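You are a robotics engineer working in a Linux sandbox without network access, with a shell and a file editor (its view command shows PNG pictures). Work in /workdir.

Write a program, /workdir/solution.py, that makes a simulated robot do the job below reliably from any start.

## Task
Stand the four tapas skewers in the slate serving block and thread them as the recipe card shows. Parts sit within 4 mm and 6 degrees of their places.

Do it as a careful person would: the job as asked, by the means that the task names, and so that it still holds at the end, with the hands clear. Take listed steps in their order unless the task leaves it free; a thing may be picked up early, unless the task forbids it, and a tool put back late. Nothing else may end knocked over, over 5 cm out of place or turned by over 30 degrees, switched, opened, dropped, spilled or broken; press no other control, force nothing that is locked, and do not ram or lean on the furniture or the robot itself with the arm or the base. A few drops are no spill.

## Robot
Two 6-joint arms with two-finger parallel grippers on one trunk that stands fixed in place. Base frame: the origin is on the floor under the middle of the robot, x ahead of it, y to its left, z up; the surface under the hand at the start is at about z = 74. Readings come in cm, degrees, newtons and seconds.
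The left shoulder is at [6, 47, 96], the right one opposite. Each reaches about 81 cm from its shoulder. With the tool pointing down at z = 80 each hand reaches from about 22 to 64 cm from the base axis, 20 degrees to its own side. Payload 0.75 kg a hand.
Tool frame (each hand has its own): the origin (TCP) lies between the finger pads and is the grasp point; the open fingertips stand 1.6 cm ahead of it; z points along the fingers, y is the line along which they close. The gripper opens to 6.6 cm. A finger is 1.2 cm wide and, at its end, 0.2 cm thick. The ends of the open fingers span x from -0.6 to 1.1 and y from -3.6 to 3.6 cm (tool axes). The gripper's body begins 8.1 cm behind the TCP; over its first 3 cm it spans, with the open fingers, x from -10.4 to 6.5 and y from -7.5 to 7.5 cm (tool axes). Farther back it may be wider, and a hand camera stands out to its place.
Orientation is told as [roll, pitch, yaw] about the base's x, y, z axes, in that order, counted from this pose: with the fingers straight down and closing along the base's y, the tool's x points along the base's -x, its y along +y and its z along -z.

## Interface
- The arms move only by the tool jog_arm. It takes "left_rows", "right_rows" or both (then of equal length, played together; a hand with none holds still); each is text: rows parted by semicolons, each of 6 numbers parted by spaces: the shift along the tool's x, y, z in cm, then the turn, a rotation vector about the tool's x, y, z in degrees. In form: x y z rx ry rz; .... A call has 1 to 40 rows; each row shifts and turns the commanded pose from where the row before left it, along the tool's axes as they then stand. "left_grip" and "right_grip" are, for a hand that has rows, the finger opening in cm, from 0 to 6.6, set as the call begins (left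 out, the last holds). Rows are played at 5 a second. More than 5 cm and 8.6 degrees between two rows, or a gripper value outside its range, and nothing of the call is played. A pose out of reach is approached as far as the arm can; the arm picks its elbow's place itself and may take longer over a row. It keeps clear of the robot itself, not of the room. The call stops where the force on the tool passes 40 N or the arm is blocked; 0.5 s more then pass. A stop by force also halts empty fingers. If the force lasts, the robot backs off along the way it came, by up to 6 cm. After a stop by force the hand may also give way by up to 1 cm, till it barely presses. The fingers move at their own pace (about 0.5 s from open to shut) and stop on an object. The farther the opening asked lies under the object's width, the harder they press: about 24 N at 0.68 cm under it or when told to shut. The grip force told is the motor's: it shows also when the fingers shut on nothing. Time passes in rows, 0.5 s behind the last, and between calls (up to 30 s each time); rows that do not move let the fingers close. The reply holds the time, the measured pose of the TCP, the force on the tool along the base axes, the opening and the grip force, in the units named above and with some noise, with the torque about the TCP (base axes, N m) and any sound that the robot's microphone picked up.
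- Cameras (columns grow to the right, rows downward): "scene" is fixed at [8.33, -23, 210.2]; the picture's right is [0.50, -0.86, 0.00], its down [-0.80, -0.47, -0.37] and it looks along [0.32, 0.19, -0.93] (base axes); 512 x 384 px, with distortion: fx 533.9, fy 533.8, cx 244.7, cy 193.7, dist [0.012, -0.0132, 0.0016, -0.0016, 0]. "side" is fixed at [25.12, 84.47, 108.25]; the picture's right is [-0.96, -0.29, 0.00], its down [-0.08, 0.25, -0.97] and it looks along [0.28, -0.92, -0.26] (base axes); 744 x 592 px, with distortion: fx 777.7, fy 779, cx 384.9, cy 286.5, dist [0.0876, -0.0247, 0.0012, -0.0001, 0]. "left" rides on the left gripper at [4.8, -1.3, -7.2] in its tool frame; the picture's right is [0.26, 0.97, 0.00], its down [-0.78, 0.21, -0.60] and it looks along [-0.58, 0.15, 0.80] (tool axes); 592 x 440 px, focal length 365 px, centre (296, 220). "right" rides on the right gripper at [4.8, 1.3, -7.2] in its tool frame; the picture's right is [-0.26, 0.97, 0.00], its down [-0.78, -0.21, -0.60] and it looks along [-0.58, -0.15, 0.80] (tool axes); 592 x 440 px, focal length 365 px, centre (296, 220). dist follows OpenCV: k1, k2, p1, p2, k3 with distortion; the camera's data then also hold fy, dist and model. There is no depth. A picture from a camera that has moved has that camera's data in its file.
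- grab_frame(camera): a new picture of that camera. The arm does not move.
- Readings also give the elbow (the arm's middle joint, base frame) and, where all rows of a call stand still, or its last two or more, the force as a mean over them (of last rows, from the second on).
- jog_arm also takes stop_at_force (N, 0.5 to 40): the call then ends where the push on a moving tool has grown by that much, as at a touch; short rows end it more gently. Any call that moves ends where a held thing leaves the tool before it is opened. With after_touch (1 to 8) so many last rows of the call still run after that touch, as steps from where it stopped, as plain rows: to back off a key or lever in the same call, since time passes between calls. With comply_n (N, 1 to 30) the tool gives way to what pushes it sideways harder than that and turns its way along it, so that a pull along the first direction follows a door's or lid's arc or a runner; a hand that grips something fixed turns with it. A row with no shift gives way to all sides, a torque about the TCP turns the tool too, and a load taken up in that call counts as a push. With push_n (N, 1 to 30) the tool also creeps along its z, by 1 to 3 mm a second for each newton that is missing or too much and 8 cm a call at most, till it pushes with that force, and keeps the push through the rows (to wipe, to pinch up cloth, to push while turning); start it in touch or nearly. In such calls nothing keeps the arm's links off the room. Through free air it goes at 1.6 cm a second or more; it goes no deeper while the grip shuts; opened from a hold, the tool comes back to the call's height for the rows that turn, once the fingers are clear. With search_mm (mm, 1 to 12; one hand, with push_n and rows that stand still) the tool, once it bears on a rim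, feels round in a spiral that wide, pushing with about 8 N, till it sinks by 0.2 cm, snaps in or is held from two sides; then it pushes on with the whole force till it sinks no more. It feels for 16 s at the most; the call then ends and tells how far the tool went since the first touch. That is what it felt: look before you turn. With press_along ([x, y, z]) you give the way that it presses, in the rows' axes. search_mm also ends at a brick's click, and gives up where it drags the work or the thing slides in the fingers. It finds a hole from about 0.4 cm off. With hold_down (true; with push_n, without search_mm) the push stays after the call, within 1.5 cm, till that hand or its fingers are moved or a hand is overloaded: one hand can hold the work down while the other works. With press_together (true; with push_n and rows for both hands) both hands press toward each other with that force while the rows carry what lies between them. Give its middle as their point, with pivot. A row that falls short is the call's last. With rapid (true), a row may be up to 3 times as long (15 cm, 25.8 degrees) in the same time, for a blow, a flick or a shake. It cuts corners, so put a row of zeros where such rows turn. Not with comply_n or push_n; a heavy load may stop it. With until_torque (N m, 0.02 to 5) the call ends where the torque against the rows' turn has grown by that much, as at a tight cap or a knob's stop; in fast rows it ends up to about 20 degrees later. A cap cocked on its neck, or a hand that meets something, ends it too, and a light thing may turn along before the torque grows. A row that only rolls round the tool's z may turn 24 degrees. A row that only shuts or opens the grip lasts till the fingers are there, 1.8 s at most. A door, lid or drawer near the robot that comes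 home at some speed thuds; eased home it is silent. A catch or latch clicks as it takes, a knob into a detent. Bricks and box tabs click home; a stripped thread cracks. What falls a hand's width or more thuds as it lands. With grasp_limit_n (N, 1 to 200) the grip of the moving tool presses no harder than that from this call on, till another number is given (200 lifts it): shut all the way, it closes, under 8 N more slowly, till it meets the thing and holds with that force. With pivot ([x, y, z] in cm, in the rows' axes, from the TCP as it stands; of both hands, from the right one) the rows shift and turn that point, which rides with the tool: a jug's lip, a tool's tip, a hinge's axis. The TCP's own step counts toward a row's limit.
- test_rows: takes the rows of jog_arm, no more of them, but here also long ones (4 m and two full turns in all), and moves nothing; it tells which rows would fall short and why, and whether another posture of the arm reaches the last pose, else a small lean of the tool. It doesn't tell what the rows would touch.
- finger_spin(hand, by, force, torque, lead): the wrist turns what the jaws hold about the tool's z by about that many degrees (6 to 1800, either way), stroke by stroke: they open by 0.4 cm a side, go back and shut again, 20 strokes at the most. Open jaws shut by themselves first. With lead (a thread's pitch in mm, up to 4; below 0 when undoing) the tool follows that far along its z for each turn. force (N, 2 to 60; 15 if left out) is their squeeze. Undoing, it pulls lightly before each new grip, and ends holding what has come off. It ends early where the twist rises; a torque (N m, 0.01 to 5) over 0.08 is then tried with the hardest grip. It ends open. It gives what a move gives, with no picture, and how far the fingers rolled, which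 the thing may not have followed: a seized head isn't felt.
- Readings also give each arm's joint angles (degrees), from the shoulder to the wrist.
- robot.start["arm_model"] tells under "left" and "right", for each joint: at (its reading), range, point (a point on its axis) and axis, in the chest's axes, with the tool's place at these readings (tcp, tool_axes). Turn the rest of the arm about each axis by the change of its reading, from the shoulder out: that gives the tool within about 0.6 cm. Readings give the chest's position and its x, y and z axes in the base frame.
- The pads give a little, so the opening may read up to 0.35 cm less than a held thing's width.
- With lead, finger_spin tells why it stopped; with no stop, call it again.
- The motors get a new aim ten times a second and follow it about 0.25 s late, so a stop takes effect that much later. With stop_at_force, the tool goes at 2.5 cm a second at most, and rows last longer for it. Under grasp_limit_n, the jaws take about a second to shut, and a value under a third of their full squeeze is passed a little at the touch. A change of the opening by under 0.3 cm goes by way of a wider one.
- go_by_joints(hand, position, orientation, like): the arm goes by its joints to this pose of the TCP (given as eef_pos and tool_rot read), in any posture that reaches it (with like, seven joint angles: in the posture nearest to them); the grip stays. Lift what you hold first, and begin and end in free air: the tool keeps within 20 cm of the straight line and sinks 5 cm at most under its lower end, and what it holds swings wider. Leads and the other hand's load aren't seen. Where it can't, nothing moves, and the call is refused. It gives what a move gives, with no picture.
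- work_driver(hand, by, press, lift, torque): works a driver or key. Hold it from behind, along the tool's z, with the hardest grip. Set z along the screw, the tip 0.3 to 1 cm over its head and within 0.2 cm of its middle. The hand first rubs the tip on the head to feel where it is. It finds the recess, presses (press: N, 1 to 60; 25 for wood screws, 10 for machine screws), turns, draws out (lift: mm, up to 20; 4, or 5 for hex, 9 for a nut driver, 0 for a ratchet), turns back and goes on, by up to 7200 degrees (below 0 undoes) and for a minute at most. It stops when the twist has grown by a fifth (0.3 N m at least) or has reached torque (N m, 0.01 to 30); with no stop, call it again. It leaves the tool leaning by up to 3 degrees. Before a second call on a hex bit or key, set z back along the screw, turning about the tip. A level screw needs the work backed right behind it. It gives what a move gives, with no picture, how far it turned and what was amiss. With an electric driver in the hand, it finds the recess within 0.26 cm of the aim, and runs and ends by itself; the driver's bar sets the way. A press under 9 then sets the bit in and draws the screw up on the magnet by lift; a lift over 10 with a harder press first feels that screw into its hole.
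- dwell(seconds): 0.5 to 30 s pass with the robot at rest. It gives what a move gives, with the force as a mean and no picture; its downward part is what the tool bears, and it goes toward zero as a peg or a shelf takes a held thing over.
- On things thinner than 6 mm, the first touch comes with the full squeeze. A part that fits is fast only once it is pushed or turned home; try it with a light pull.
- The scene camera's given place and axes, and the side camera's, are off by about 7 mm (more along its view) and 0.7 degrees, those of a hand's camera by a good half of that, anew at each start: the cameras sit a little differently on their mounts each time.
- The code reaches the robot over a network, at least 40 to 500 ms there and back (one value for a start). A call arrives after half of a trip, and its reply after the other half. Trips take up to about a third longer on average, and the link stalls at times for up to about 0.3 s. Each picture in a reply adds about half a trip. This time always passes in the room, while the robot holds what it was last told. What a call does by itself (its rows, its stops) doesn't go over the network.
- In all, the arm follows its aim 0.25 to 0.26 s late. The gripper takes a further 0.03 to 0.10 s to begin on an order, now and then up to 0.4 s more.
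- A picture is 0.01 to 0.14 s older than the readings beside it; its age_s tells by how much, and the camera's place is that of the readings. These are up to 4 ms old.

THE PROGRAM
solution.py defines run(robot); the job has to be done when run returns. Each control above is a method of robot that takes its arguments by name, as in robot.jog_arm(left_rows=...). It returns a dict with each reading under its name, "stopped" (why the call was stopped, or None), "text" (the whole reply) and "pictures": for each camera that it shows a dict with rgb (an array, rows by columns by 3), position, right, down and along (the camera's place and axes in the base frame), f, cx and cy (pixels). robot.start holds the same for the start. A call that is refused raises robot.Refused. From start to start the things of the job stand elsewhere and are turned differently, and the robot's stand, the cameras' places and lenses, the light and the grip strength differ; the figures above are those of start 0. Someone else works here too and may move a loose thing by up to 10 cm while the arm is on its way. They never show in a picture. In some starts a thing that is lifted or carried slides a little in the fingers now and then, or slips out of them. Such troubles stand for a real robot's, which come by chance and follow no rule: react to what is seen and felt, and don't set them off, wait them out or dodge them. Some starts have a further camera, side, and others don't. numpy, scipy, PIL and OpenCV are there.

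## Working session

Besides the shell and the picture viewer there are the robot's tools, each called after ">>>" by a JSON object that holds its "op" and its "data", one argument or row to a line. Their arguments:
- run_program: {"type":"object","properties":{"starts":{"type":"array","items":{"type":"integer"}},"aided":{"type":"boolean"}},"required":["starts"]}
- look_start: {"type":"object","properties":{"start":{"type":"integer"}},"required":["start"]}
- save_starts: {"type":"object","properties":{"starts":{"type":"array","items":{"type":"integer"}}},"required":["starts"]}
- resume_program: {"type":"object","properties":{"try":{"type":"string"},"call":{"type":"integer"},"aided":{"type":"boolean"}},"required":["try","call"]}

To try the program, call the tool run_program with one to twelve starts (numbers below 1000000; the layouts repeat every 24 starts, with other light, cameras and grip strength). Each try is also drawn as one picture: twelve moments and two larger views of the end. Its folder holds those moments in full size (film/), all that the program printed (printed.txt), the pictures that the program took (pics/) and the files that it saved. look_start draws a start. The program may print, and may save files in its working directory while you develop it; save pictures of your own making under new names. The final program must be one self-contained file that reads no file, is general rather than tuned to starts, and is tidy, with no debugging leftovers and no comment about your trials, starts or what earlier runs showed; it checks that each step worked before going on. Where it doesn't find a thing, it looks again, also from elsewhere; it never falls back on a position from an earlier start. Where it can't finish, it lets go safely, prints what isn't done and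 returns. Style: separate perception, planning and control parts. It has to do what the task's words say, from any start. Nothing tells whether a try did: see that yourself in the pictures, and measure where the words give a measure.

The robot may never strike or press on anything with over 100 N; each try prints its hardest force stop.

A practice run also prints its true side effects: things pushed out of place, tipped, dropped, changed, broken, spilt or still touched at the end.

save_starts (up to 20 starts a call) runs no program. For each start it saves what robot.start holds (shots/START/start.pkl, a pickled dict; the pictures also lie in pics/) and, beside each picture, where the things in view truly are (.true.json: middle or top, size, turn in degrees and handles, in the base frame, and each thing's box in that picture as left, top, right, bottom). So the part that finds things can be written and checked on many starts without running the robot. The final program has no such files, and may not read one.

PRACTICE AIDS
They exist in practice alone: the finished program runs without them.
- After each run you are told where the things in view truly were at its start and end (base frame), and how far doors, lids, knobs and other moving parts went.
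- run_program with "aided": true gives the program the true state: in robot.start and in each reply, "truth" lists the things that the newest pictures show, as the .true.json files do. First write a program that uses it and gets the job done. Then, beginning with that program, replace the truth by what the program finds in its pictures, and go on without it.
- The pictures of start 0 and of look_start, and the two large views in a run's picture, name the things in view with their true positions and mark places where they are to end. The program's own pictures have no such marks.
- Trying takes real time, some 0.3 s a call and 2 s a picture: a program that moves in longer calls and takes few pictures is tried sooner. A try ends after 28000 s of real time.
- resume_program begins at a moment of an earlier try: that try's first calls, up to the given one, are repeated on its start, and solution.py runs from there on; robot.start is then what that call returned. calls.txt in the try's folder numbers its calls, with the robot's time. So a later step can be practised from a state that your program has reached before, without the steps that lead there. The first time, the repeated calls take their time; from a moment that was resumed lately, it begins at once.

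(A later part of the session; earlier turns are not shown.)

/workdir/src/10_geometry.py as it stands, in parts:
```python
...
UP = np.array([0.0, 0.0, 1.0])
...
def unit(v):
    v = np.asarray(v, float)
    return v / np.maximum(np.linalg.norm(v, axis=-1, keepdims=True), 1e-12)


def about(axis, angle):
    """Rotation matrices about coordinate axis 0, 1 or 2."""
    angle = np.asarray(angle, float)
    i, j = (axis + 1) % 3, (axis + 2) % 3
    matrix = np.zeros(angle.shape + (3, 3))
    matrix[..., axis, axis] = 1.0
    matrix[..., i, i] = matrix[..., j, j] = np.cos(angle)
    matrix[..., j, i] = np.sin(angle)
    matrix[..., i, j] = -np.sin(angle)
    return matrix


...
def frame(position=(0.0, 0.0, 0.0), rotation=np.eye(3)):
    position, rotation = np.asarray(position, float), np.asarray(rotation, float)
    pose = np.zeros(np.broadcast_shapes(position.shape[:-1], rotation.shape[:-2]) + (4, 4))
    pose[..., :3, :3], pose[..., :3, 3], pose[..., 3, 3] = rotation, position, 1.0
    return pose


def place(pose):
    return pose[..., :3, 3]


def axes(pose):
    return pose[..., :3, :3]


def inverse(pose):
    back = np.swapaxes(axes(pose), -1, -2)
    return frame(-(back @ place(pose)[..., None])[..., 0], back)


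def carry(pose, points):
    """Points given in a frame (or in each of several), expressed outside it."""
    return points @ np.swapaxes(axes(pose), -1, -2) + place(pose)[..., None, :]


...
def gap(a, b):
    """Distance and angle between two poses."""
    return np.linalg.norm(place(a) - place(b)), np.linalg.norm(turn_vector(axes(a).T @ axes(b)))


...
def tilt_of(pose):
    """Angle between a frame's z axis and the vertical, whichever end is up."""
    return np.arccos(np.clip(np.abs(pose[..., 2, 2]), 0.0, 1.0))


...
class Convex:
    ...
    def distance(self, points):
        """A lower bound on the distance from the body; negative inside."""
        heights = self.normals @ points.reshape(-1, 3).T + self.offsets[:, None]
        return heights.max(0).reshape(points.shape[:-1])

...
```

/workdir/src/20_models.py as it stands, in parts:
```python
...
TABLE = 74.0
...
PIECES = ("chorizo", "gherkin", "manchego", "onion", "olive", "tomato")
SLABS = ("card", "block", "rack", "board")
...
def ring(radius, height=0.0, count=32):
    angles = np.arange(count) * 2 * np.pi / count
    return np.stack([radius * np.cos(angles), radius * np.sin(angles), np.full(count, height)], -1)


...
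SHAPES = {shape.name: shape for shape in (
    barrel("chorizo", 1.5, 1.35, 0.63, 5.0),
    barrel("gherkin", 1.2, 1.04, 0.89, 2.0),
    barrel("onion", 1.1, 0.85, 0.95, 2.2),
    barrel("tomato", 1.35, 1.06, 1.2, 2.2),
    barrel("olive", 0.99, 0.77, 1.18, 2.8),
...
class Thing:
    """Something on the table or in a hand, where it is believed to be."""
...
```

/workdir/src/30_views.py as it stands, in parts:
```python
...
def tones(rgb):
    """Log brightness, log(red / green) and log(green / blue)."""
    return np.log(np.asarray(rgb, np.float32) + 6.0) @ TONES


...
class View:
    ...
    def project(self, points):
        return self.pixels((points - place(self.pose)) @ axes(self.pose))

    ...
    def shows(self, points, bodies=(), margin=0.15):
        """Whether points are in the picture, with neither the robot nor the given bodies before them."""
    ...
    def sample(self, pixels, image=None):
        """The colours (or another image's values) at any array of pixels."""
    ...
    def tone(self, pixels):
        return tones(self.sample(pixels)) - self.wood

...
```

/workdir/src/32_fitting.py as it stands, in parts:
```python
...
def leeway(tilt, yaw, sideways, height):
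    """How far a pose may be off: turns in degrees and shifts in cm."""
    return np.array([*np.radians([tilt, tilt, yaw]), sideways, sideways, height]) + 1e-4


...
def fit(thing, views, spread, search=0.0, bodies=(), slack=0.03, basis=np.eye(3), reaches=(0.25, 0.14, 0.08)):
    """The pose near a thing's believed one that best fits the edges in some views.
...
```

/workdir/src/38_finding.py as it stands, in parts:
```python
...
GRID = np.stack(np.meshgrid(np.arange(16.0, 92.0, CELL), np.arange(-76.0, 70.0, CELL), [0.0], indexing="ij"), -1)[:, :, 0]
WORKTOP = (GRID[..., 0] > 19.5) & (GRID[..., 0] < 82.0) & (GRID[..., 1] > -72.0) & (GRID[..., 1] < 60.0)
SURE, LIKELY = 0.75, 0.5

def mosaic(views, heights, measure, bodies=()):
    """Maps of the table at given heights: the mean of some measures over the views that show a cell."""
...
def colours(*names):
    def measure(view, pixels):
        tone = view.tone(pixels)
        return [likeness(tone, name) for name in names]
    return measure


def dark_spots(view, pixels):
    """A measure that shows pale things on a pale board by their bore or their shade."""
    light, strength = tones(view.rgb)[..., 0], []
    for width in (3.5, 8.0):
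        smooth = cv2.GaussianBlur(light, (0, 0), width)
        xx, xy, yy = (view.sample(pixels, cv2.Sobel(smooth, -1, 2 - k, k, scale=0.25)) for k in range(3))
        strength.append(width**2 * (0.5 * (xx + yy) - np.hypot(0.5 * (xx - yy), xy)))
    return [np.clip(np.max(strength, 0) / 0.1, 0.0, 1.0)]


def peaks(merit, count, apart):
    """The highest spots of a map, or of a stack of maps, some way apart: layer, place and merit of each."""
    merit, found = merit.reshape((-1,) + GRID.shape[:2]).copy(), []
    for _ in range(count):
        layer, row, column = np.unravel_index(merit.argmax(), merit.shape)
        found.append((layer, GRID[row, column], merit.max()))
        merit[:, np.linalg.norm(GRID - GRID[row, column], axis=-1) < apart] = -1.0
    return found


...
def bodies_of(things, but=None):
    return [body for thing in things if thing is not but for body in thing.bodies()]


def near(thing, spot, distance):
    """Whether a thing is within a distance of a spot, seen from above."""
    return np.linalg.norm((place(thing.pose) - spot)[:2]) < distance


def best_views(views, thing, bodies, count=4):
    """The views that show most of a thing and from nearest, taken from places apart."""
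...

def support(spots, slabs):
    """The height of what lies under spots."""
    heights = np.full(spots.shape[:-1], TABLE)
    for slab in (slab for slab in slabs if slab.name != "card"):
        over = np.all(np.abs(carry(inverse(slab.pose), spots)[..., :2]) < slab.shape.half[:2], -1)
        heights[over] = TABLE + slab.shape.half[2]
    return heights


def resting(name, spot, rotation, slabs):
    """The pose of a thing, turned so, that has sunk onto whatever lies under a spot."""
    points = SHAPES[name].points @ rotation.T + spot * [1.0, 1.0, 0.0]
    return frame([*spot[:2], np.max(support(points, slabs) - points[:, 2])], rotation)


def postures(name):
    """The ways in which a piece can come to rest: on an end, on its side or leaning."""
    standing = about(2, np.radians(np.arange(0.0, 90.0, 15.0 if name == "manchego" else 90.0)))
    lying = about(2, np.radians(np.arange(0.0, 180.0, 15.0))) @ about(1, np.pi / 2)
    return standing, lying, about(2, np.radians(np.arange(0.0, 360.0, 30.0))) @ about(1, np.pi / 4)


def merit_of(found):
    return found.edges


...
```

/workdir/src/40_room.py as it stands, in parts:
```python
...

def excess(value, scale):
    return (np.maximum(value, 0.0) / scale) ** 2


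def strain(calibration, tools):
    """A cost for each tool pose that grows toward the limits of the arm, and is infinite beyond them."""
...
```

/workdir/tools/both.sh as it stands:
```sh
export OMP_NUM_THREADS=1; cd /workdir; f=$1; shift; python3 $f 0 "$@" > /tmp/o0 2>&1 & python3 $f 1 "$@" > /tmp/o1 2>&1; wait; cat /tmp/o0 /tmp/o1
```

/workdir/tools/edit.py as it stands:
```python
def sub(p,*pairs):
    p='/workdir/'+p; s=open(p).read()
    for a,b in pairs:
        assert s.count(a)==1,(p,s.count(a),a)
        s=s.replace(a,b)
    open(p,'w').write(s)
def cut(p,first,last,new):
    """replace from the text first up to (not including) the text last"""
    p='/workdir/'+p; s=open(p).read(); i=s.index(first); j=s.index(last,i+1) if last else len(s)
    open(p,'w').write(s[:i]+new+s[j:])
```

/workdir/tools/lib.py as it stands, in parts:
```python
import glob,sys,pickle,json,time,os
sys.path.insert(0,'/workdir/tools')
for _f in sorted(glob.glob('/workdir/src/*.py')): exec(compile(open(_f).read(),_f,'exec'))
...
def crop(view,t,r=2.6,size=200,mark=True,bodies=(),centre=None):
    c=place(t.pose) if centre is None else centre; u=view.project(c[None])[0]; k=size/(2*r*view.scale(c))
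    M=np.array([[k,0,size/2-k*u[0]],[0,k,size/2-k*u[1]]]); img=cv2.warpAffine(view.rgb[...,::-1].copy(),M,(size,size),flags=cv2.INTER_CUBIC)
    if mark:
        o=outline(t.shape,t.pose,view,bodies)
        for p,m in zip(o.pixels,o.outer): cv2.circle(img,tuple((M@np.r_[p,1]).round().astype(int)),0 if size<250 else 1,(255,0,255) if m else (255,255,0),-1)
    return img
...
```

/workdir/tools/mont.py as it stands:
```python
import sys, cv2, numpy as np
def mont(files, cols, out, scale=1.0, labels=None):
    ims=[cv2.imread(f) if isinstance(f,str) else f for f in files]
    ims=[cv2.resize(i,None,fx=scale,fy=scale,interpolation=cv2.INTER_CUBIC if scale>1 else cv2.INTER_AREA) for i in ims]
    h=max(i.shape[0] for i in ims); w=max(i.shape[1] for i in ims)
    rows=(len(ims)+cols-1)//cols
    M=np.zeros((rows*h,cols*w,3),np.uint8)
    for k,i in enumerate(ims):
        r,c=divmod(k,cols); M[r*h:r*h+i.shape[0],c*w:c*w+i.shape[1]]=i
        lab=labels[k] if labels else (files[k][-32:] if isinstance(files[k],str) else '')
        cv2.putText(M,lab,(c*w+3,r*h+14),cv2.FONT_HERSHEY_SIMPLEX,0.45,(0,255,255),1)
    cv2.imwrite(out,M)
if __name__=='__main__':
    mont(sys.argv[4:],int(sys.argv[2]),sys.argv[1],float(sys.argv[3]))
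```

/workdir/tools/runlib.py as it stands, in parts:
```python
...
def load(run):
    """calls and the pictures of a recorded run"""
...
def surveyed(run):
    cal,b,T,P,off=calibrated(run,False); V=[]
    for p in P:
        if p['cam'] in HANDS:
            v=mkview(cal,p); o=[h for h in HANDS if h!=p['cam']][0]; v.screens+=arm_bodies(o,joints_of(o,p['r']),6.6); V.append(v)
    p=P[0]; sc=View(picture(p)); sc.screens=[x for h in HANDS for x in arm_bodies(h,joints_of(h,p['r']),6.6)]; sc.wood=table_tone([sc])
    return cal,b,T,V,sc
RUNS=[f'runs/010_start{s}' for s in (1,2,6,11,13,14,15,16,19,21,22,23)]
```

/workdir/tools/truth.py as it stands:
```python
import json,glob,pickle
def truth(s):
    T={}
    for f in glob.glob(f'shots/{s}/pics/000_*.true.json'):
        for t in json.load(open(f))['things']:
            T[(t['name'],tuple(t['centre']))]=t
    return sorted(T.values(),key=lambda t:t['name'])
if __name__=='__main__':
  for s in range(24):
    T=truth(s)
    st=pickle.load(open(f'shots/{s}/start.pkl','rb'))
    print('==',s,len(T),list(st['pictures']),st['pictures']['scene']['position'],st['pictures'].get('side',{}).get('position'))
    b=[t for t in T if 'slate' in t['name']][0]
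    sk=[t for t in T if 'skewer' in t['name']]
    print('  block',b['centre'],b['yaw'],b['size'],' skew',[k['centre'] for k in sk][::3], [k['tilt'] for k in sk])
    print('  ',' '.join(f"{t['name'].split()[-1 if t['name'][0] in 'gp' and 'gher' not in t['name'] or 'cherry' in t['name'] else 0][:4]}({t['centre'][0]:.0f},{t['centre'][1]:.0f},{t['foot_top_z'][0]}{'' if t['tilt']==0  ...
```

View /workdir/view/a.png

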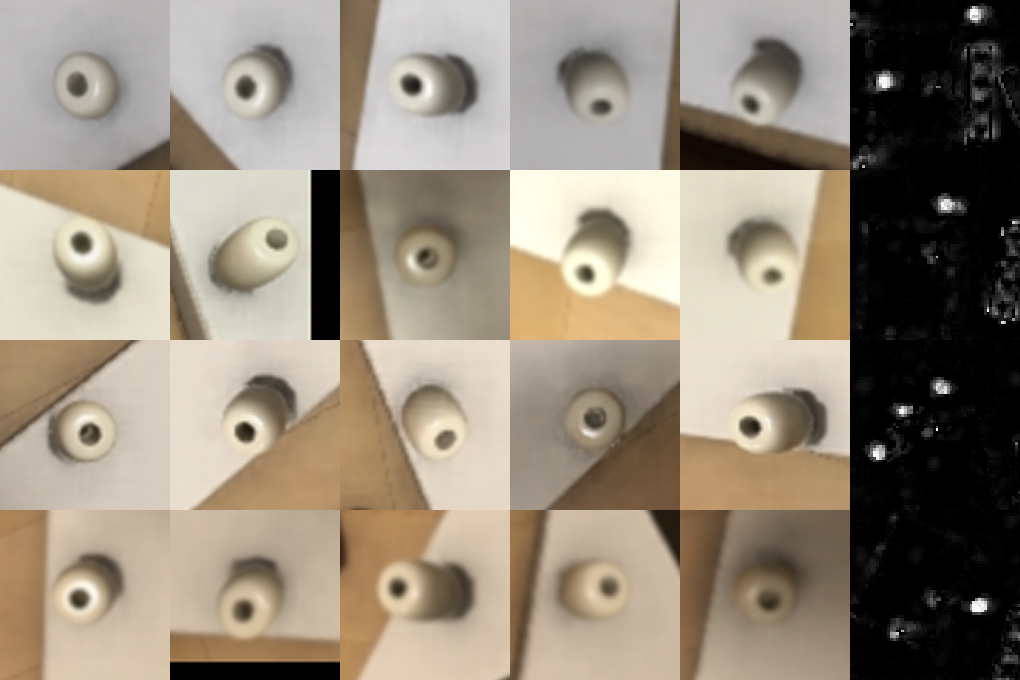

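```bash
cd /workdir && cat > /tmp/e.py <<'EOF'
import sys; sys.path.insert(0,'/workdir/tools')
from edit import *
cut('src/38_finding.py','def resting(','def postures(','''def above_ground(points, slabs):
    """How far points are from the table and from what stands on it; negative inside."""
    return np.min([points[..., 2] - TABLE] + [slab.shape.parts[0].distance(carry(inverse(slab.pose), points))
                                             for slab in slabs], 0)


''')
cut('src/38_finding.py','def merit_of(',None,'''def bore_shown(piece, views, bodies):
    """From -1 to 1: whether the piece's bore is dark in the views that should show it."""
    evidence = 0.0
    for view in views:
        sight = place(inverse(piece.pose) @ view.pose)
        end = np.sign(sight[2]) * piece.shape.half[2]
        points = carry(piece.pose, np.concatenate([ring(0.12, end, 4), ring(0.62, end, 8)]))
        if abs(unit(sight)[2]) > 0.4 and view.shows(points, bodies).all():
            light = view.tone(view.project(points))[:, 0]
            evidence += np.clip((np.median(light[4:]) - light[:4].mean()) / 0.15 - 1.0, -1.0, 1.0)
    return evidence / max(len(views), 1)


Find = namedtuple("Find", "merit thing")


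def merit_of(find):
    return find.merit


def judge(name, found, views, bodies, slabs):
    """How credible a fit is, by its edges, its colour and its bore, and by whether it rests on something."""
    thing = Thing(name, found.pose)
    afloat = abs(above_ground(carry(found.pose, thing.shape.points), slabs).min())
    merit = found.edges + (0.12 * bore_shown(thing, views, bodies) if name in PIECES else 0.0)
    return Find(merit * min(1.0, found.colour / 0.25) * np.exp(-excess(afloat - 0.35, 0.5)), thing)


def identify(name, spot, views, things):
    """The best find of a piece that lies near a spot, in whichever posture."""
    slabs = [thing for thing in things if thing.name in SLABS]
    piece = Thing(name, frame(spot + (support(spot[None], slabs)[0] + 1.0 - spot[2]) * UP))
    bodies = bodies_of([thing for thing in things if near(thing, spot, thing.shape.extent + 5.0)])
    views = best_views(views, piece, bodies, 5)
    first = fit(piece, views, leeway(0.0, 30.0, 1.0, 0.5), 1.5, bodies, reaches=(0.4, 0.25))
    best = judge(name, first, views, bodies, slabs)
    for rotations, tilt in zip(postures(name), (2.0, 10.0, 15.0)):
        trials = [fit(Thing(name, frame(place(first.pose), rotation)), views, leeway(tilt, 10.0, 0.5, 0.5), 0.0,
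                      bodies, reaches=(0.4, 0.25, 0.14, 0.08)) for rotation in rotations]
        best = max([best] + [judge(name, trial, views, bodies, slabs) for trial in trials], key=merit_of)
        if best.merit > SURE or max(trial.edges * min(1.0, trial.colour / 0.25) for trial in trials) < 0.25:
            break
    return best


def cells_near(slab, margin):
    """The cells of the table within a margin of a slab; for the card, all behind it too."""
    local, half = carry(inverse(slab.pose), GRID), slab.shape.half + margin
    along = local[..., 0] > -margin if slab.name == "card" else np.abs(local[..., 0]) < half[0]
    return along & (np.abs(local[..., 1]) < half[1])


def piece_spots(views, things, names):
    """For each kind of piece, spots where one may lie, the likeliest first."""
    slabs = [thing for thing in things if thing.name in SLABS]
    heights, bodies = support(GRID, slabs), bodies_of(slabs)
    maps = {name: [cv2.GaussianBlur(colour, (0, 0), 1.2) - cv2.GaussianBlur(colour, (0, 0), 5.0)]
            for name, colour in zip(names, mosaic(views, heights + 1.3, colours(*names), bodies))}
    if "onion" in names:
        pale = np.any([cells_near(slab, 3.0) for slab in slabs if slab.name in ("card", "board")], 0)
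        dark = cv2.GaussianBlur(mosaic(views, heights + 1.8, dark_spots, bodies)[0], (0, 0), 0.7)
        maps["onion"] = [maps["onion"][0] * ~pale, dark * pale]
    ground = WORKTOP & ~np.any([cells_near(slab, 0.5) for slab in slabs if slab.name in ("card", "rack")], 0)
    found = {name: [peak for merit in maps[name] for peak in peaks(merit * ground, 14, 2.0)] for name in names}
    return {name: [spot for _, spot, merit in sorted(found[name], key=lambda peak: -peak[2]) if merit > 0.08]
            for name in names}


def distinct(finds, missing, least):
    """The best finds that have a least merit, no two at one place and no more of a kind than are missing."""
    things = []
    for merit, thing in sorted(finds, key=merit_of, reverse=True):
        if (merit > least and sum(other.name == thing.name for other in things) < missing[thing.name]
                and not any(near(other, place(thing.pose), 1.5) for other in things)):
            things.append(thing)
    return things


def find_pieces(views, things, missing):
    """Pieces that are not among the known things; missing tells how many of each kind."""
    names = sorted((name for name in PIECES if missing[name] > 0), key=lambda name: name == "onion")
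    finds = []
    for name, spots in piece_spots(views, things, names).items() if names else ():
        for spot in spots:
            sure = distinct(finds, missing, SURE)
            if sum(piece.name == name for piece in sure) >= missing[name]:
                break
            if not any(near(thing, spot, 1.5) for thing in things + sure if thing.name in PIECES):
                finds.append(identify(name, spot, views, things + sure))
    return distinct(finds, missing, LIKELY)
''')
sub('src/40_room.py',('''def excess(value, scale):
    return (np.maximum(value, 0.0) / scale) ** 2


''',''))
sub('src/10_geometry.py',('def about(axis','''def excess(value, scale):
    return (np.maximum(value, 0.0) / scale) ** 2


def about(axis'''))
sub('src/38_finding.py',('SURE, LIKELY = 0.75, 0.5','SURE, LIKELY = 0.78, 0.55'))
EOF
python3 /tmp/e.py && cat > tools/t_find.py <<'EOF'
from runlib import *
import collections
_id=identify; LOG=[]
def identify2(name,spot,views,things):
    f=_id(name,spot,views,things); LOG.append(f); return f
import lib; lib.identify=identify2
for run in RUNS[int(sys.argv[1])::2]:
    cal,b,T,V,sc=surveyed(run); slabs=[Thing(*x) for x in pickle.load(open(run+'/slabs.pkl','rb'))]; t0=time.time(); LOG.clear()
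    F=find_pieces(V,slabs+[t for t in T if t.name=='skewer'],collections.Counter(PIECES*2)); line='%s %d tried %d %.0fs '%(run[-7:],len(F),len(LOG),time.time()-t0)
    for m,p in LOG:
        t=min(T,key=lambda t:gap(t.pose,p.pose)[0]); d=place(p.pose)-place(t.pose); got=p in F; tilt=np.degrees(tilt_of(p.pose))
        if got and t.name==p.name and np.abs(d).max()<.55 and m>.78 and abs(tilt-min(t.tilt,180-t.tilt))<8 or not got and m<.45 or got and p.name=='tomato' and m>.8 and tilt<5 and np.linalg.norm(d)>2: continue
        line+='\n    %s %s m%.2f tilt %.0f'%('GOT' if got else 'rej',p.name,m,tilt)+(' true %s %s tilt %d'%(t.name,d,t.tilt) if np.linalg.norm(d)<2 else ' at %s'%place(p.pose))
    print(line,flush=True)
    pickle.dump([(t.name,t.pose) for t in F],open(run+'/pieces.pkl','wb'))
EOF
time bash tools/both.sh tools/t_find.py
```

```text
_start1 11 tried 31 12s 
_start6 12 tried 23 12s 
    GOT manchego m0.77 tilt 87 true manchego [0.15 0.11 0.16] tilt 90
    rej manchego m0.54 tilt 1 true olive [0.18 0.18 0.02] tilt 0
    rej manchego m0.53 tilt 2 true olive [ 0.14  0.05 -0.1 ] tilt 0
    rej onion m0.51 tilt 87 at [ 80.96 -17.26  75.19]
start13 12 tried 35 15s 
    rej onion m0.51 tilt 82 true manchego [-1.02 -0.31 -0.33] tilt 0
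    rej onion m0.48 tilt 80 true manchego [ 1.12 -0.61 -0.36] tilt 0
    rej onion m0.72 tilt 88 at [ 77.08 -20.73  74.97]
    rej onion m0.66 tilt 82 true onion [ 0.03 -0.01  0.16] tilt 99
    GOT onion m0.73 tilt 55 at [ 76.12 -20.35  74.92]
    rej onion m0.63 tilt 88 at [ 66.21 -34.49  74.48]
    rej onion m0.70 tilt 83 true onion [ 0.06 -0.01  0.16] tilt 99
start15 12 tried 14 6s 
start19 12 tried 12 5s 
start22 12 tried 14 5s 
_start2 12 tried 26 16s 
    rej manchego m0.75 tilt 90 true manchego [-0.2  -0.11 -0.15] tilt 90
    rej manchego m0.71 tilt 0 true manchego [-0.41  0.1   0.09] tilt 0
    GOT manchego m0.76 tilt 90 true manchego [-0.2  -0.11 -0.15] tilt 90
    rej manchego m0.64 tilt 0 true gherkin [ 0.27 -0.05  0.07] tilt 0
    rej manchego m0.64 tilt 83 true manchego [-0.15  0.19 -0.14] tilt 0
    rej onion m0.57 tilt 56 true manchego [-0.97  0.28  0.01] tilt 0
start11 12 tried 13 7s 
start14 12 tried 17 8s 
    rej onion m0.69 tilt 86 true manchego [-0.08 -0.05  0.19] tilt 0
    rej onion m0.56 tilt 88 at [ 63.67 -57.96  75.09]
start16 12 tried 16 5s 
start21 12 tried 33 9s 
    GOT onion m0.55 tilt 82 at [ 80.99 -25.74  75.28]
    rej onion m0.53 tilt 89 at [ 79.77 -26.08  75.62]
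    rej onion m0.46 tilt 85 at [39.33 21.12 74.53]
    rej onion m0.46 tilt 90 at [ 77.86 -71.23  74.66]
start23 12 tried 14 8s 
    GOT tomato m0.70 tilt 82 true tomato [ 0.11 -0.07 -0.35] tilt 101
    rej tomato m0.58 tilt 78 true tomato [ 0.18 -0.07 -0.49] tilt 101
real	1m2.441s
user	2m2.092s
sys	0m0.703s
```

```bash
cd /workdir && cat > /tmp/v.py <<'EOF'
import sys; sys.path.insert(0,'/workdir/tools')
from runlib import *
rows=[]
for s in (1,21,13):
    run=f'runs/010_start{s}'; cal,b,T,V,sc=surveyed(run); slabs=[Thing(*x) for x in pickle.load(open(run+'/slabs.pkl','rb'))]
    S=piece_spots(V,slabs,['onion'])['onion']; h=support(GRID,slabs); dark=mosaic(V,h+1.8,dark_spots,bodies_of(slabs))[0]
    O=[t for t in T if t.name=='onion']+([Thing('onion',frame((76.1,-20.35,75)))] if s==13 else [])
    for t in O:
        d=[np.linalg.norm((p-place(t.pose))[:2]) for p in S]; k=np.argmin(d); f=identify('onion',place(t.pose),V,slabs)
        print(s,place(t.pose),'rank',k,'d %.1f'%d[k],'merit %.2f'%f.merit,place(f.thing.pose), 'card',carry(inverse(slabs[1].pose),place(t.pose)[None])[0])
        if d[k]>1 or f.merit<.78:
            vs=best_views(V,t,bodies_of(slabs),5); i,j=np.unravel_index(np.linalg.norm(GRID[...,:2]-place(t.pose)[:2],axis=-1).argmin(),dark.shape)
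            rows.append(np.hstack([crop(v,t,4,150,False) for v in vs]+[cv2.resize(np.dstack([np.uint8(np.pad(dark,30)[i:i+60,j:j+60]*255)]*3),(150,150),interpolation=cv2.INTER_NEAREST)]))
cv2.imwrite('view/a.png',np.vstack(rows[:6]))
EOF
OMP_NUM_THREADS=1 python3 /tmp/v.py
```

```text
1 [37.44 -5.08 74.9 ] rank 2 d 0.1 merit 0.86 [37.45 -4.99 74.93] card [-37.07  -2.06   0.9 ]
1 [ 50.45 -29.29  76.1 ] rank 11 d 7.8 merit 0.97 [ 50.45 -29.28  76.08] card [-23.68 -26.05   2.1 ]
21 [ 43.22 -44.04  74.9 ] rank 10 d 0.7 merit 0.93 [ 42.74 -44.11  75.03] card [-19.27 -43.47   0.9 ]
21 [ 59.35 -25.39  74.9 ] rank 0 d 7.4 merit 0.92 [ 59.05 -25.66  75.04] card [ -5.48 -23.03   0.9 ]
13 [59.44  3.25 74.9 ] rank 2 d 0.3 merit 0.97 [59.37  3.23 74.93] card [-14.34   4.51   0.9 ]
13 [ 57.22 -42.97  75.1 ] rank 10 d 2.2 merit 0.69 [ 57.27 -42.99  75.29] card [-18.98 -41.53   1.1 ]
13 [ 76.1  -20.35  75.  ] rank 13 d 1.8 merit 0.71 [ 77.24 -20.73  74.9 ] card [  1.06 -19.93   1.  ]
```

View /workdir/view/a.png

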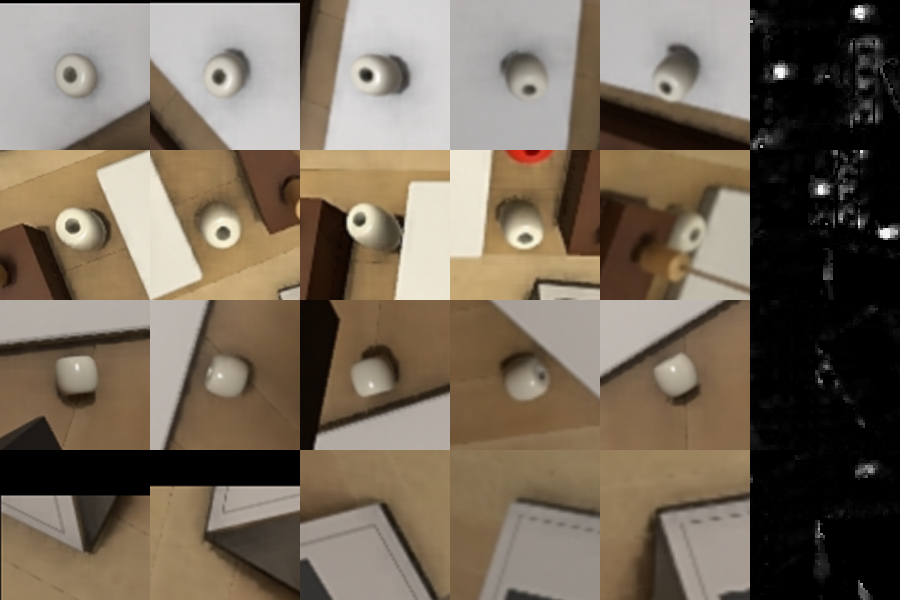

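```bash
cd /workdir && cat > /tmp/v.py <<'EOF'
import sys; sys.path.insert(0,'/workdir/tools')
from runlib import *
run='runs/010_start21'; cal,b,T,V,sc=surveyed(run); t=Thing('onion',frame((60,-28,75)))
vs=best_views(V,t,[],3)
a=cv2.resize(sc.rgb[...,::-1],(592,440))
cv2.imwrite('view/a.png',np.vstack([np.hstack([a,vs[0].rgb[...,::-1]]),np.hstack([vs[1].rgb[...,::-1],vs[2].rgb[...,::-1]])]))
EOF
OMP_NUM_THREADS=1 python3 /tmp/v.py
```

```text
(no output)
```

View /workdir/view/a.png

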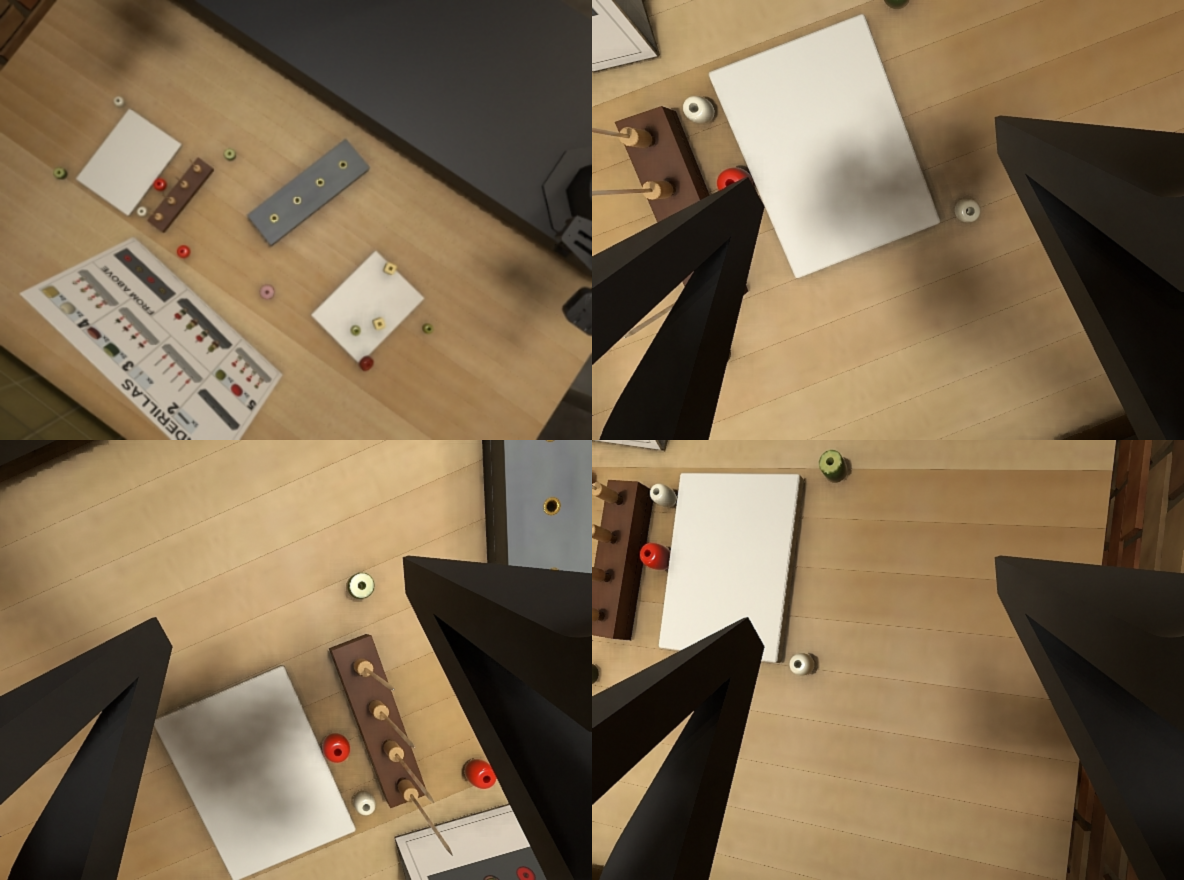

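```bash
cd /workdir && cat > /tmp/e.py <<'EOF'
import sys; sys.path.insert(0,'/workdir/tools')
from edit import *
cut('src/38_finding.py','def cells_near(','def distinct(','''def piece_spots(views, things, name):
    """Spots where a piece of a kind may lie, the likeliest first."""
    slabs = [thing for thing in things if thing.name in SLABS]
    heights, bodies = support(GRID, slabs), bodies_of(slabs)
    colour = mosaic(views, heights + 1.3, colours(name), bodies)[0]
    maps = [cv2.GaussianBlur(colour, (0, 0), 1.2) - cv2.GaussianBlur(colour, (0, 0), 5.0)]
    if name == "onion":
        maps = [maps[0] * ~covered(GRID, slabs, ("card",), 3.0) * ~covered(GRID, slabs, ("board",), 1.0),
                cv2.GaussianBlur(mosaic(views, heights + 1.8, dark_spots, bodies)[0], (0, 0), 0.7)]
    ground = WORKTOP & ~covered(GRID, slabs, ("card", "rack"), 0.3) & ~covered(GRID, things, PIECES + ("skewer",), 0.5)
    found = [peak for merit in maps for peak in peaks(merit * ground, 16, 2.0)]
    return [spot for _, spot, merit in sorted(found, key=lambda peak: -peak[2]) if merit > 0.08]


''')
cut('src/38_finding.py','def find_pieces(',None,'''def find_pieces(views, things, missing):
    """Pieces that are not among the known things; missing tells how many of each kind."""
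    finds = []
    for name in sorted((name for name in PIECES if missing[name] > 0), key=lambda name: name == "onion"):
        for spot in piece_spots(views, things + distinct(finds, missing, SURE), name):
            sure = distinct(finds, missing, SURE)
            if sum(piece.name == name for piece in sure) >= missing[name]:
                break
            if not any(near(piece, spot, 1.5) for piece in sure):
                finds.append(identify(name, spot, views, things + sure))
    return distinct([find for find in finds if not any(
        near(thing, place(find.thing.pose), 1.2) for thing in things if thing.name in PIECES)], missing, LIKELY)
''')
cut('src/38_finding.py','def support(','def above_ground(','''def covered(spots, things, names, margin):
    """Whether spots lie within a margin of things of some kinds, seen from above; all behind the card counts."""
    within = np.zeros(spots.shape[:-1], bool)
    for thing in (thing for thing in things if thing.name in names):
        x, y, _ = np.moveaxis((spots - place(thing.pose)) * [1.0, 1.0, 0.0], -1, 0)
        if thing.name in SLABS:
            x, y, _ = np.moveaxis(carry(inverse(thing.pose), spots), -1, 0)
        along = x > -margin if thing.name == "card" else np.abs(x) < thing.shape.half[0] + margin
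        within |= along & (np.abs(y) < thing.shape.half[1] + margin)
    return within


def support(spots, slabs):
    """The height of what lies under spots."""
    return TABLE + np.max([SHAPES[name].half[2] * covered(spots, slabs, (name,), 0.0)
                           for name in ("block", "rack", "board")], 0)


''')
sub('src/38_finding.py',('''    return Find(merit * min(1.0, found.colour / 0.25) * np.exp(-excess(afloat - 0.35, 0.5)), thing)''',
'''    merit *= min(1.0, found.colour / 0.25) * np.exp(-excess(afloat - 0.35, 0.5))
    return Find(0.0 if covered(place(found.pose)[None], slabs, ("card",), 0.5)[0] else merit, thing)'''))
EOF
python3 /tmp/e.py && sed -i 's/not got and m<.45/not got and m<.6/' tools/t_find.py && time bash tools/both.sh tools/t_find.py
```

```text
_start1 11 tried 42 18s 
_start6 11 tried 50 22s 
    GOT manchego m0.77 tilt 87 true manchego [0.15 0.11 0.16] tilt 90
    rej manchego m0.75 tilt 1 true gherkin [ 0.05  0.07 -0.02] tilt 0
start13 12 tried 42 19s 
    GOT onion m0.70 tilt 83 true onion [ 0.05 -0.01  0.18] tilt 99
    rej onion m0.61 tilt 88 true gherkin [ 0.27 -0.23 -0.26] tilt 0
start15 12 tried 17 12s 
start19 12 tried 12 11s 
start22 12 tried 22 12s 
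_start2 11 tried 47 21s 
    rej manchego m0.75 tilt 90 true manchego [-0.2  -0.11 -0.15] tilt 90
    rej manchego m0.71 tilt 0 true manchego [-0.41  0.1   0.09] tilt 0
    GOT manchego m0.76 tilt 90 true manchego [-0.2  -0.11 -0.15] tilt 90
    rej manchego m0.64 tilt 83 true manchego [-0.15  0.19 -0.14] tilt 0
start11 12 tried 17 12s 
start14 12 tried 30 16s 
    rej onion m0.69 tilt 86 true manchego [-0.08 -0.05  0.19] tilt 0
start16 12 tried 30 16s 
start21 12 tried 22 12s 
start23 11 tried 43 17s 
    GOT tomato m0.70 tilt 82 true tomato [ 0.11 -0.07 -0.35] tilt 101
real	1m43.525s
user	3m23.145s
sys	0m1.309s
```

```bash
cd /workdir && cat > /tmp/e.py <<'EOF'
import sys; sys.path.insert(0,'/workdir/tools')
from edit import *
cut('src/38_finding.py','def dark_spots(','def peaks(','''def dark_spots(view, pixels):
    """A measure that shows pale things on a pale board by their bore or their shade."""
    light, strength = tones(view.rgb)[..., 0], []
    for width in (3.0, 8.0):
        smooth = cv2.GaussianBlur(light, (0, 0), width)
        xx, xy, yy = (cv2.Sobel(smooth, -1, 2 - k, k, scale=0.25) for k in range(3))
        strength.append(width**2 * (0.5 * (xx + yy) - np.hypot(0.5 * (xx - yy), xy)))
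    return [np.clip(view.sample(pixels, cv2.dilate(np.max(strength, 0), np.ones((7, 7)))) / 0.1, 0.0, 1.0)]


''')
cut('src/38_finding.py','        maps = [maps[0] * ~covered','    ground = WORKTOP','''        pale = covered(GRID, slabs, ("card",), 3.0) | covered(GRID, slabs, ("board",), 1.0)
        dark = cv2.GaussianBlur(mosaic(views, heights + 1.8, dark_spots, bodies)[0], (0, 0), 0.7)
        maps = [maps[0] * ~pale, 0.6 * dark * pale]
''')
EOF
python3 /tmp/e.py && time bash tools/both.sh tools/t_find.py
```

```text
_start1 12 tried 12 11s 
_start6 12 tried 20 17s 
    GOT manchego m0.77 tilt 87 true manchego [0.15 0.11 0.16] tilt 90
    rej manchego m0.75 tilt 1 true gherkin [ 0.05  0.07 -0.02] tilt 0
start13 12 tried 42 25s 
    rej onion m0.70 tilt 83 true onion [ 0.05 -0.01  0.18] tilt 99
    rej onion m0.66 tilt 82 true onion [ 0.03 -0.01  0.16] tilt 99
    GOT onion m0.70 tilt 83 true onion [ 0.06 -0.01  0.16] tilt 99
    rej onion m0.64 tilt 89 at [ 66.2  -34.5   74.49]
start15 12 tried 15 12s 
start19 12 tried 12 11s 
start22 12 tried 13 12s 
_start2 12 tried 19 17s 
    rej manchego m0.75 tilt 90 true manchego [-0.2  -0.11 -0.15] tilt 90
    rej manchego m0.71 tilt 0 true manchego [-0.41  0.1   0.09] tilt 0
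    GOT manchego m0.76 tilt 90 true manchego [-0.2  -0.11 -0.15] tilt 90
    rej manchego m0.64 tilt 83 true manchego [-0.15  0.19 -0.14] tilt 0
start11 12 tried 42 22s 
    rej onion m0.72 tilt 79 true onion [-0.2   0.01 -0.04] tilt 81
    rej onion m0.77 tilt 79 true onion [-0.21  0.01 -0.09] tilt 81
    GOT onion m0.78 tilt 80 true onion [-0.09  0.12 -0.28] tilt 81
    rej onion m0.76 tilt 32 true olive [ 0.4   0.06 -0.62] tilt 0
start14 12 tried 16 12s 
    rej onion m0.69 tilt 86 true manchego [-0.08 -0.05  0.19] tilt 0
start16 12 tried 14 11s 
start21 12 tried 14 10s 
start23 12 tried 14 12s 
    GOT tomato m0.70 tilt 82 true tomato [ 0.11 -0.07 -0.35] tilt 101
real	1m36.620s
user	3m7.090s
sys	0m1.545s
```

```bash
cd /workdir && cat > /tmp/v.py <<'EOF'
import sys; sys.path.insert(0,'/workdir/tools')
from lib import *
for s in range(24):
    b=[t for t in truth(s) if 'block' in t['name']][0]; print(s,b['centre'][:2],b['yaw'],end=' | ')
print(); print(json.dumps(json.load(open(glob.glob('shots/21/pics/*scene*.true.json')[0])))[:900])
EOF
python3 /tmp/v.py; ls pics shots/21/pics
```

```text
0 [59.1, 4.5] 114.0 | 1 [58.9, -8.7] 24.0 | 2 [58.5, 9.9] 172.0 | 3 [34.3, 6.5] -92.0 | 4 [53.7, 4.2] -92.0 | 5 [52.3, 2.9] 93.0 | 6 [39.6, -2.1] -3.0 | 7 [44.1, -3.3] -106.0 | 8 [36.3, -16.3] -90.0 | 9 [46.2, 4.5] -7.0 | 10 [43.0, -1.4] -143.0 | 11 [49.3, -9.6] -87.0 | 12 [55.3, 0.2] -133.0 | 13 [50.1, 0.7] -101.0 | 14 [36.3, -18.2] 90.0 | 15 [59.1, 7.8] -44.0 | 16 [51.2, -19.1] -87.0 | 17 [37.7, 2.0] 160.0 | 18 [40.0, -14.8] 169.0 | 19 [52.0, 3.0] -90.0 | 20 [47.5, 0.4] 13.0 | 21 [35.8, 0.4] -17.0 | 22 [39.6, 9.5] -21.0 | 23 [50.7, 5.8] -86.0 | 
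{"time_s": 0.0, "things": [{"name": "slate serving block", "centre": [35.8, 0.4, 75.7], "size": [26.0, 8.0, 3.4], "yaw": -17.0, "tilt": 0, "foot_top_z": [74.0, 77.4], "box": [214, 120, 320, 215]}, {"name": "tapas skewer", "centre": [45.2, -20.9, 80.9], "size": [1.4, 1.4, 12.2], "yaw": -92.0, "tilt": 0, "foot_top_z": [74.8, 87.0], "box": [164, 139, 174, 151]}, {"name": "chorizo slice", "centre": [57.6, 5.4, 74.6], "size": [3.0, 3.0, 1.3], "yaw": 88.0, "tilt": 0, "foot_top_z": [74.0, 75.3], "box": [224, 248, 237, 261]}, {"name": "manchego cube", "centre": [39.3, 22.9, 76.2], "size": [2.0, 2.0, 2.0], "yaw": 9.0, "tilt": 0, "foot_top_z": [75.2, 77.2], "box": [331, 229, 343, 240]}, {"name": "green olive", "centre": [44.9, 36.1, 75.2], "size": [2.0, 2.0, 2.4], "yaw": -98.0, "tilt": 0, "foot_top_z": [74.0, 76.4], "box": [365, 282, 374, 292]}, {"name": "tapas skewer", "centre": [49.4, -21.1, 80.
pics:

shots/21/pics:
000_left.json
000_left.png
000_left.true.json
000_right.json
000_right.png
000_right.true.json
000_scene.json
000_scene.png
000_scene.true.json
000_side.json
000_side.png
000_side.true.json
```

>>> {"op": "look_start", "data": {
  "start": 21
}}

```text
clock: 0.0
left_eef_pos: [38.61, 15.72, 96.17]
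left_tool_rot: [0.6, 0.6, -0.2]
left_force: [-0.3, -0.3, -0.4]
left_wrist_torque: [0.03, 0.02, 0.04]
left_grip_width: 6.57
left_grip_force: 0.1
left_joint angles: [43.8, 20.5, 0.0, 80.9, 0.0, 79.5, 43.5]
left_elbow: [17.34, 35.91, 121.95]
right_eef_pos: [39.01, -22.01, 102.87]
right_tool_rot: [-0.5, 0.7, 0.2]
right_force: [0.6, 0.1, -0.9]
right_wrist_torque: [0.01, -0.01, 0.0]
right_grip_width: 6.62
right_grip_force: 0.0
right_joint angles: [37.1, 11.4, 0.0, 81.3, 0.0, 88.2, 36.9]
right_elbow: [15.45, -39.84, 124.12]
chest position: [-0.01, 0.02, 96.0]
chest axes: [[1.0, 0.0, 0.0], [0.0, 1.0, 0.0], [0.0, 0.0, 1.0]]
pictures: runs/011_start21/pics/000_scene.png, runs/011_start21/pics/000_right.png, runs/011_start21/pics/000_left.png, runs/011_start21/pics/000_side.png
```

```bash
cd /workdir && cat > /tmp/v.py <<'EOF'
import sys; sys.path.insert(0,'/workdir/tools')
from runlib import *
run='runs/010_start21'; cal,b,T,V,sc=surveyed(run); card=Thing(*pickle.load(open(run+'/slabs.pkl','rb'))[1])
u,w=np.meshgrid(np.linspace(21,-21,1000),np.linspace(29.7,0,700)); P=carry(card.pose,(np.stack([0*u,u,w],-1)@about(1,np.radians(30)).T).reshape(-1,3))
best=np.zeros(len(P)); img=np.zeros((len(P),3))
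for v in V+[sc]:
    s=v.shows(P); q=s*v.focal[0]/np.linalg.norm(P-place(v.pose),axis=1)*np.abs(unit(P-place(v.pose))@(axes(card.pose)@about(1,np.radians(30)))[:,0]); m=q>best; best[m]=q[m]; img[m]=v.sample(v.project(P[m]))
a=cv2.imread('runs/011_start21/pics/000_scene.png'); a=cv2.resize(a,(int(a.shape[1]*700/a.shape[0]),700))
cv2.imwrite('view/a.png',np.hstack([np.uint8(img.reshape(700,1000,3)[...,::-1]),a]))
EOF
OMP_NUM_THREADS=1 python3 /tmp/v.py
```

```text
(no output)
```

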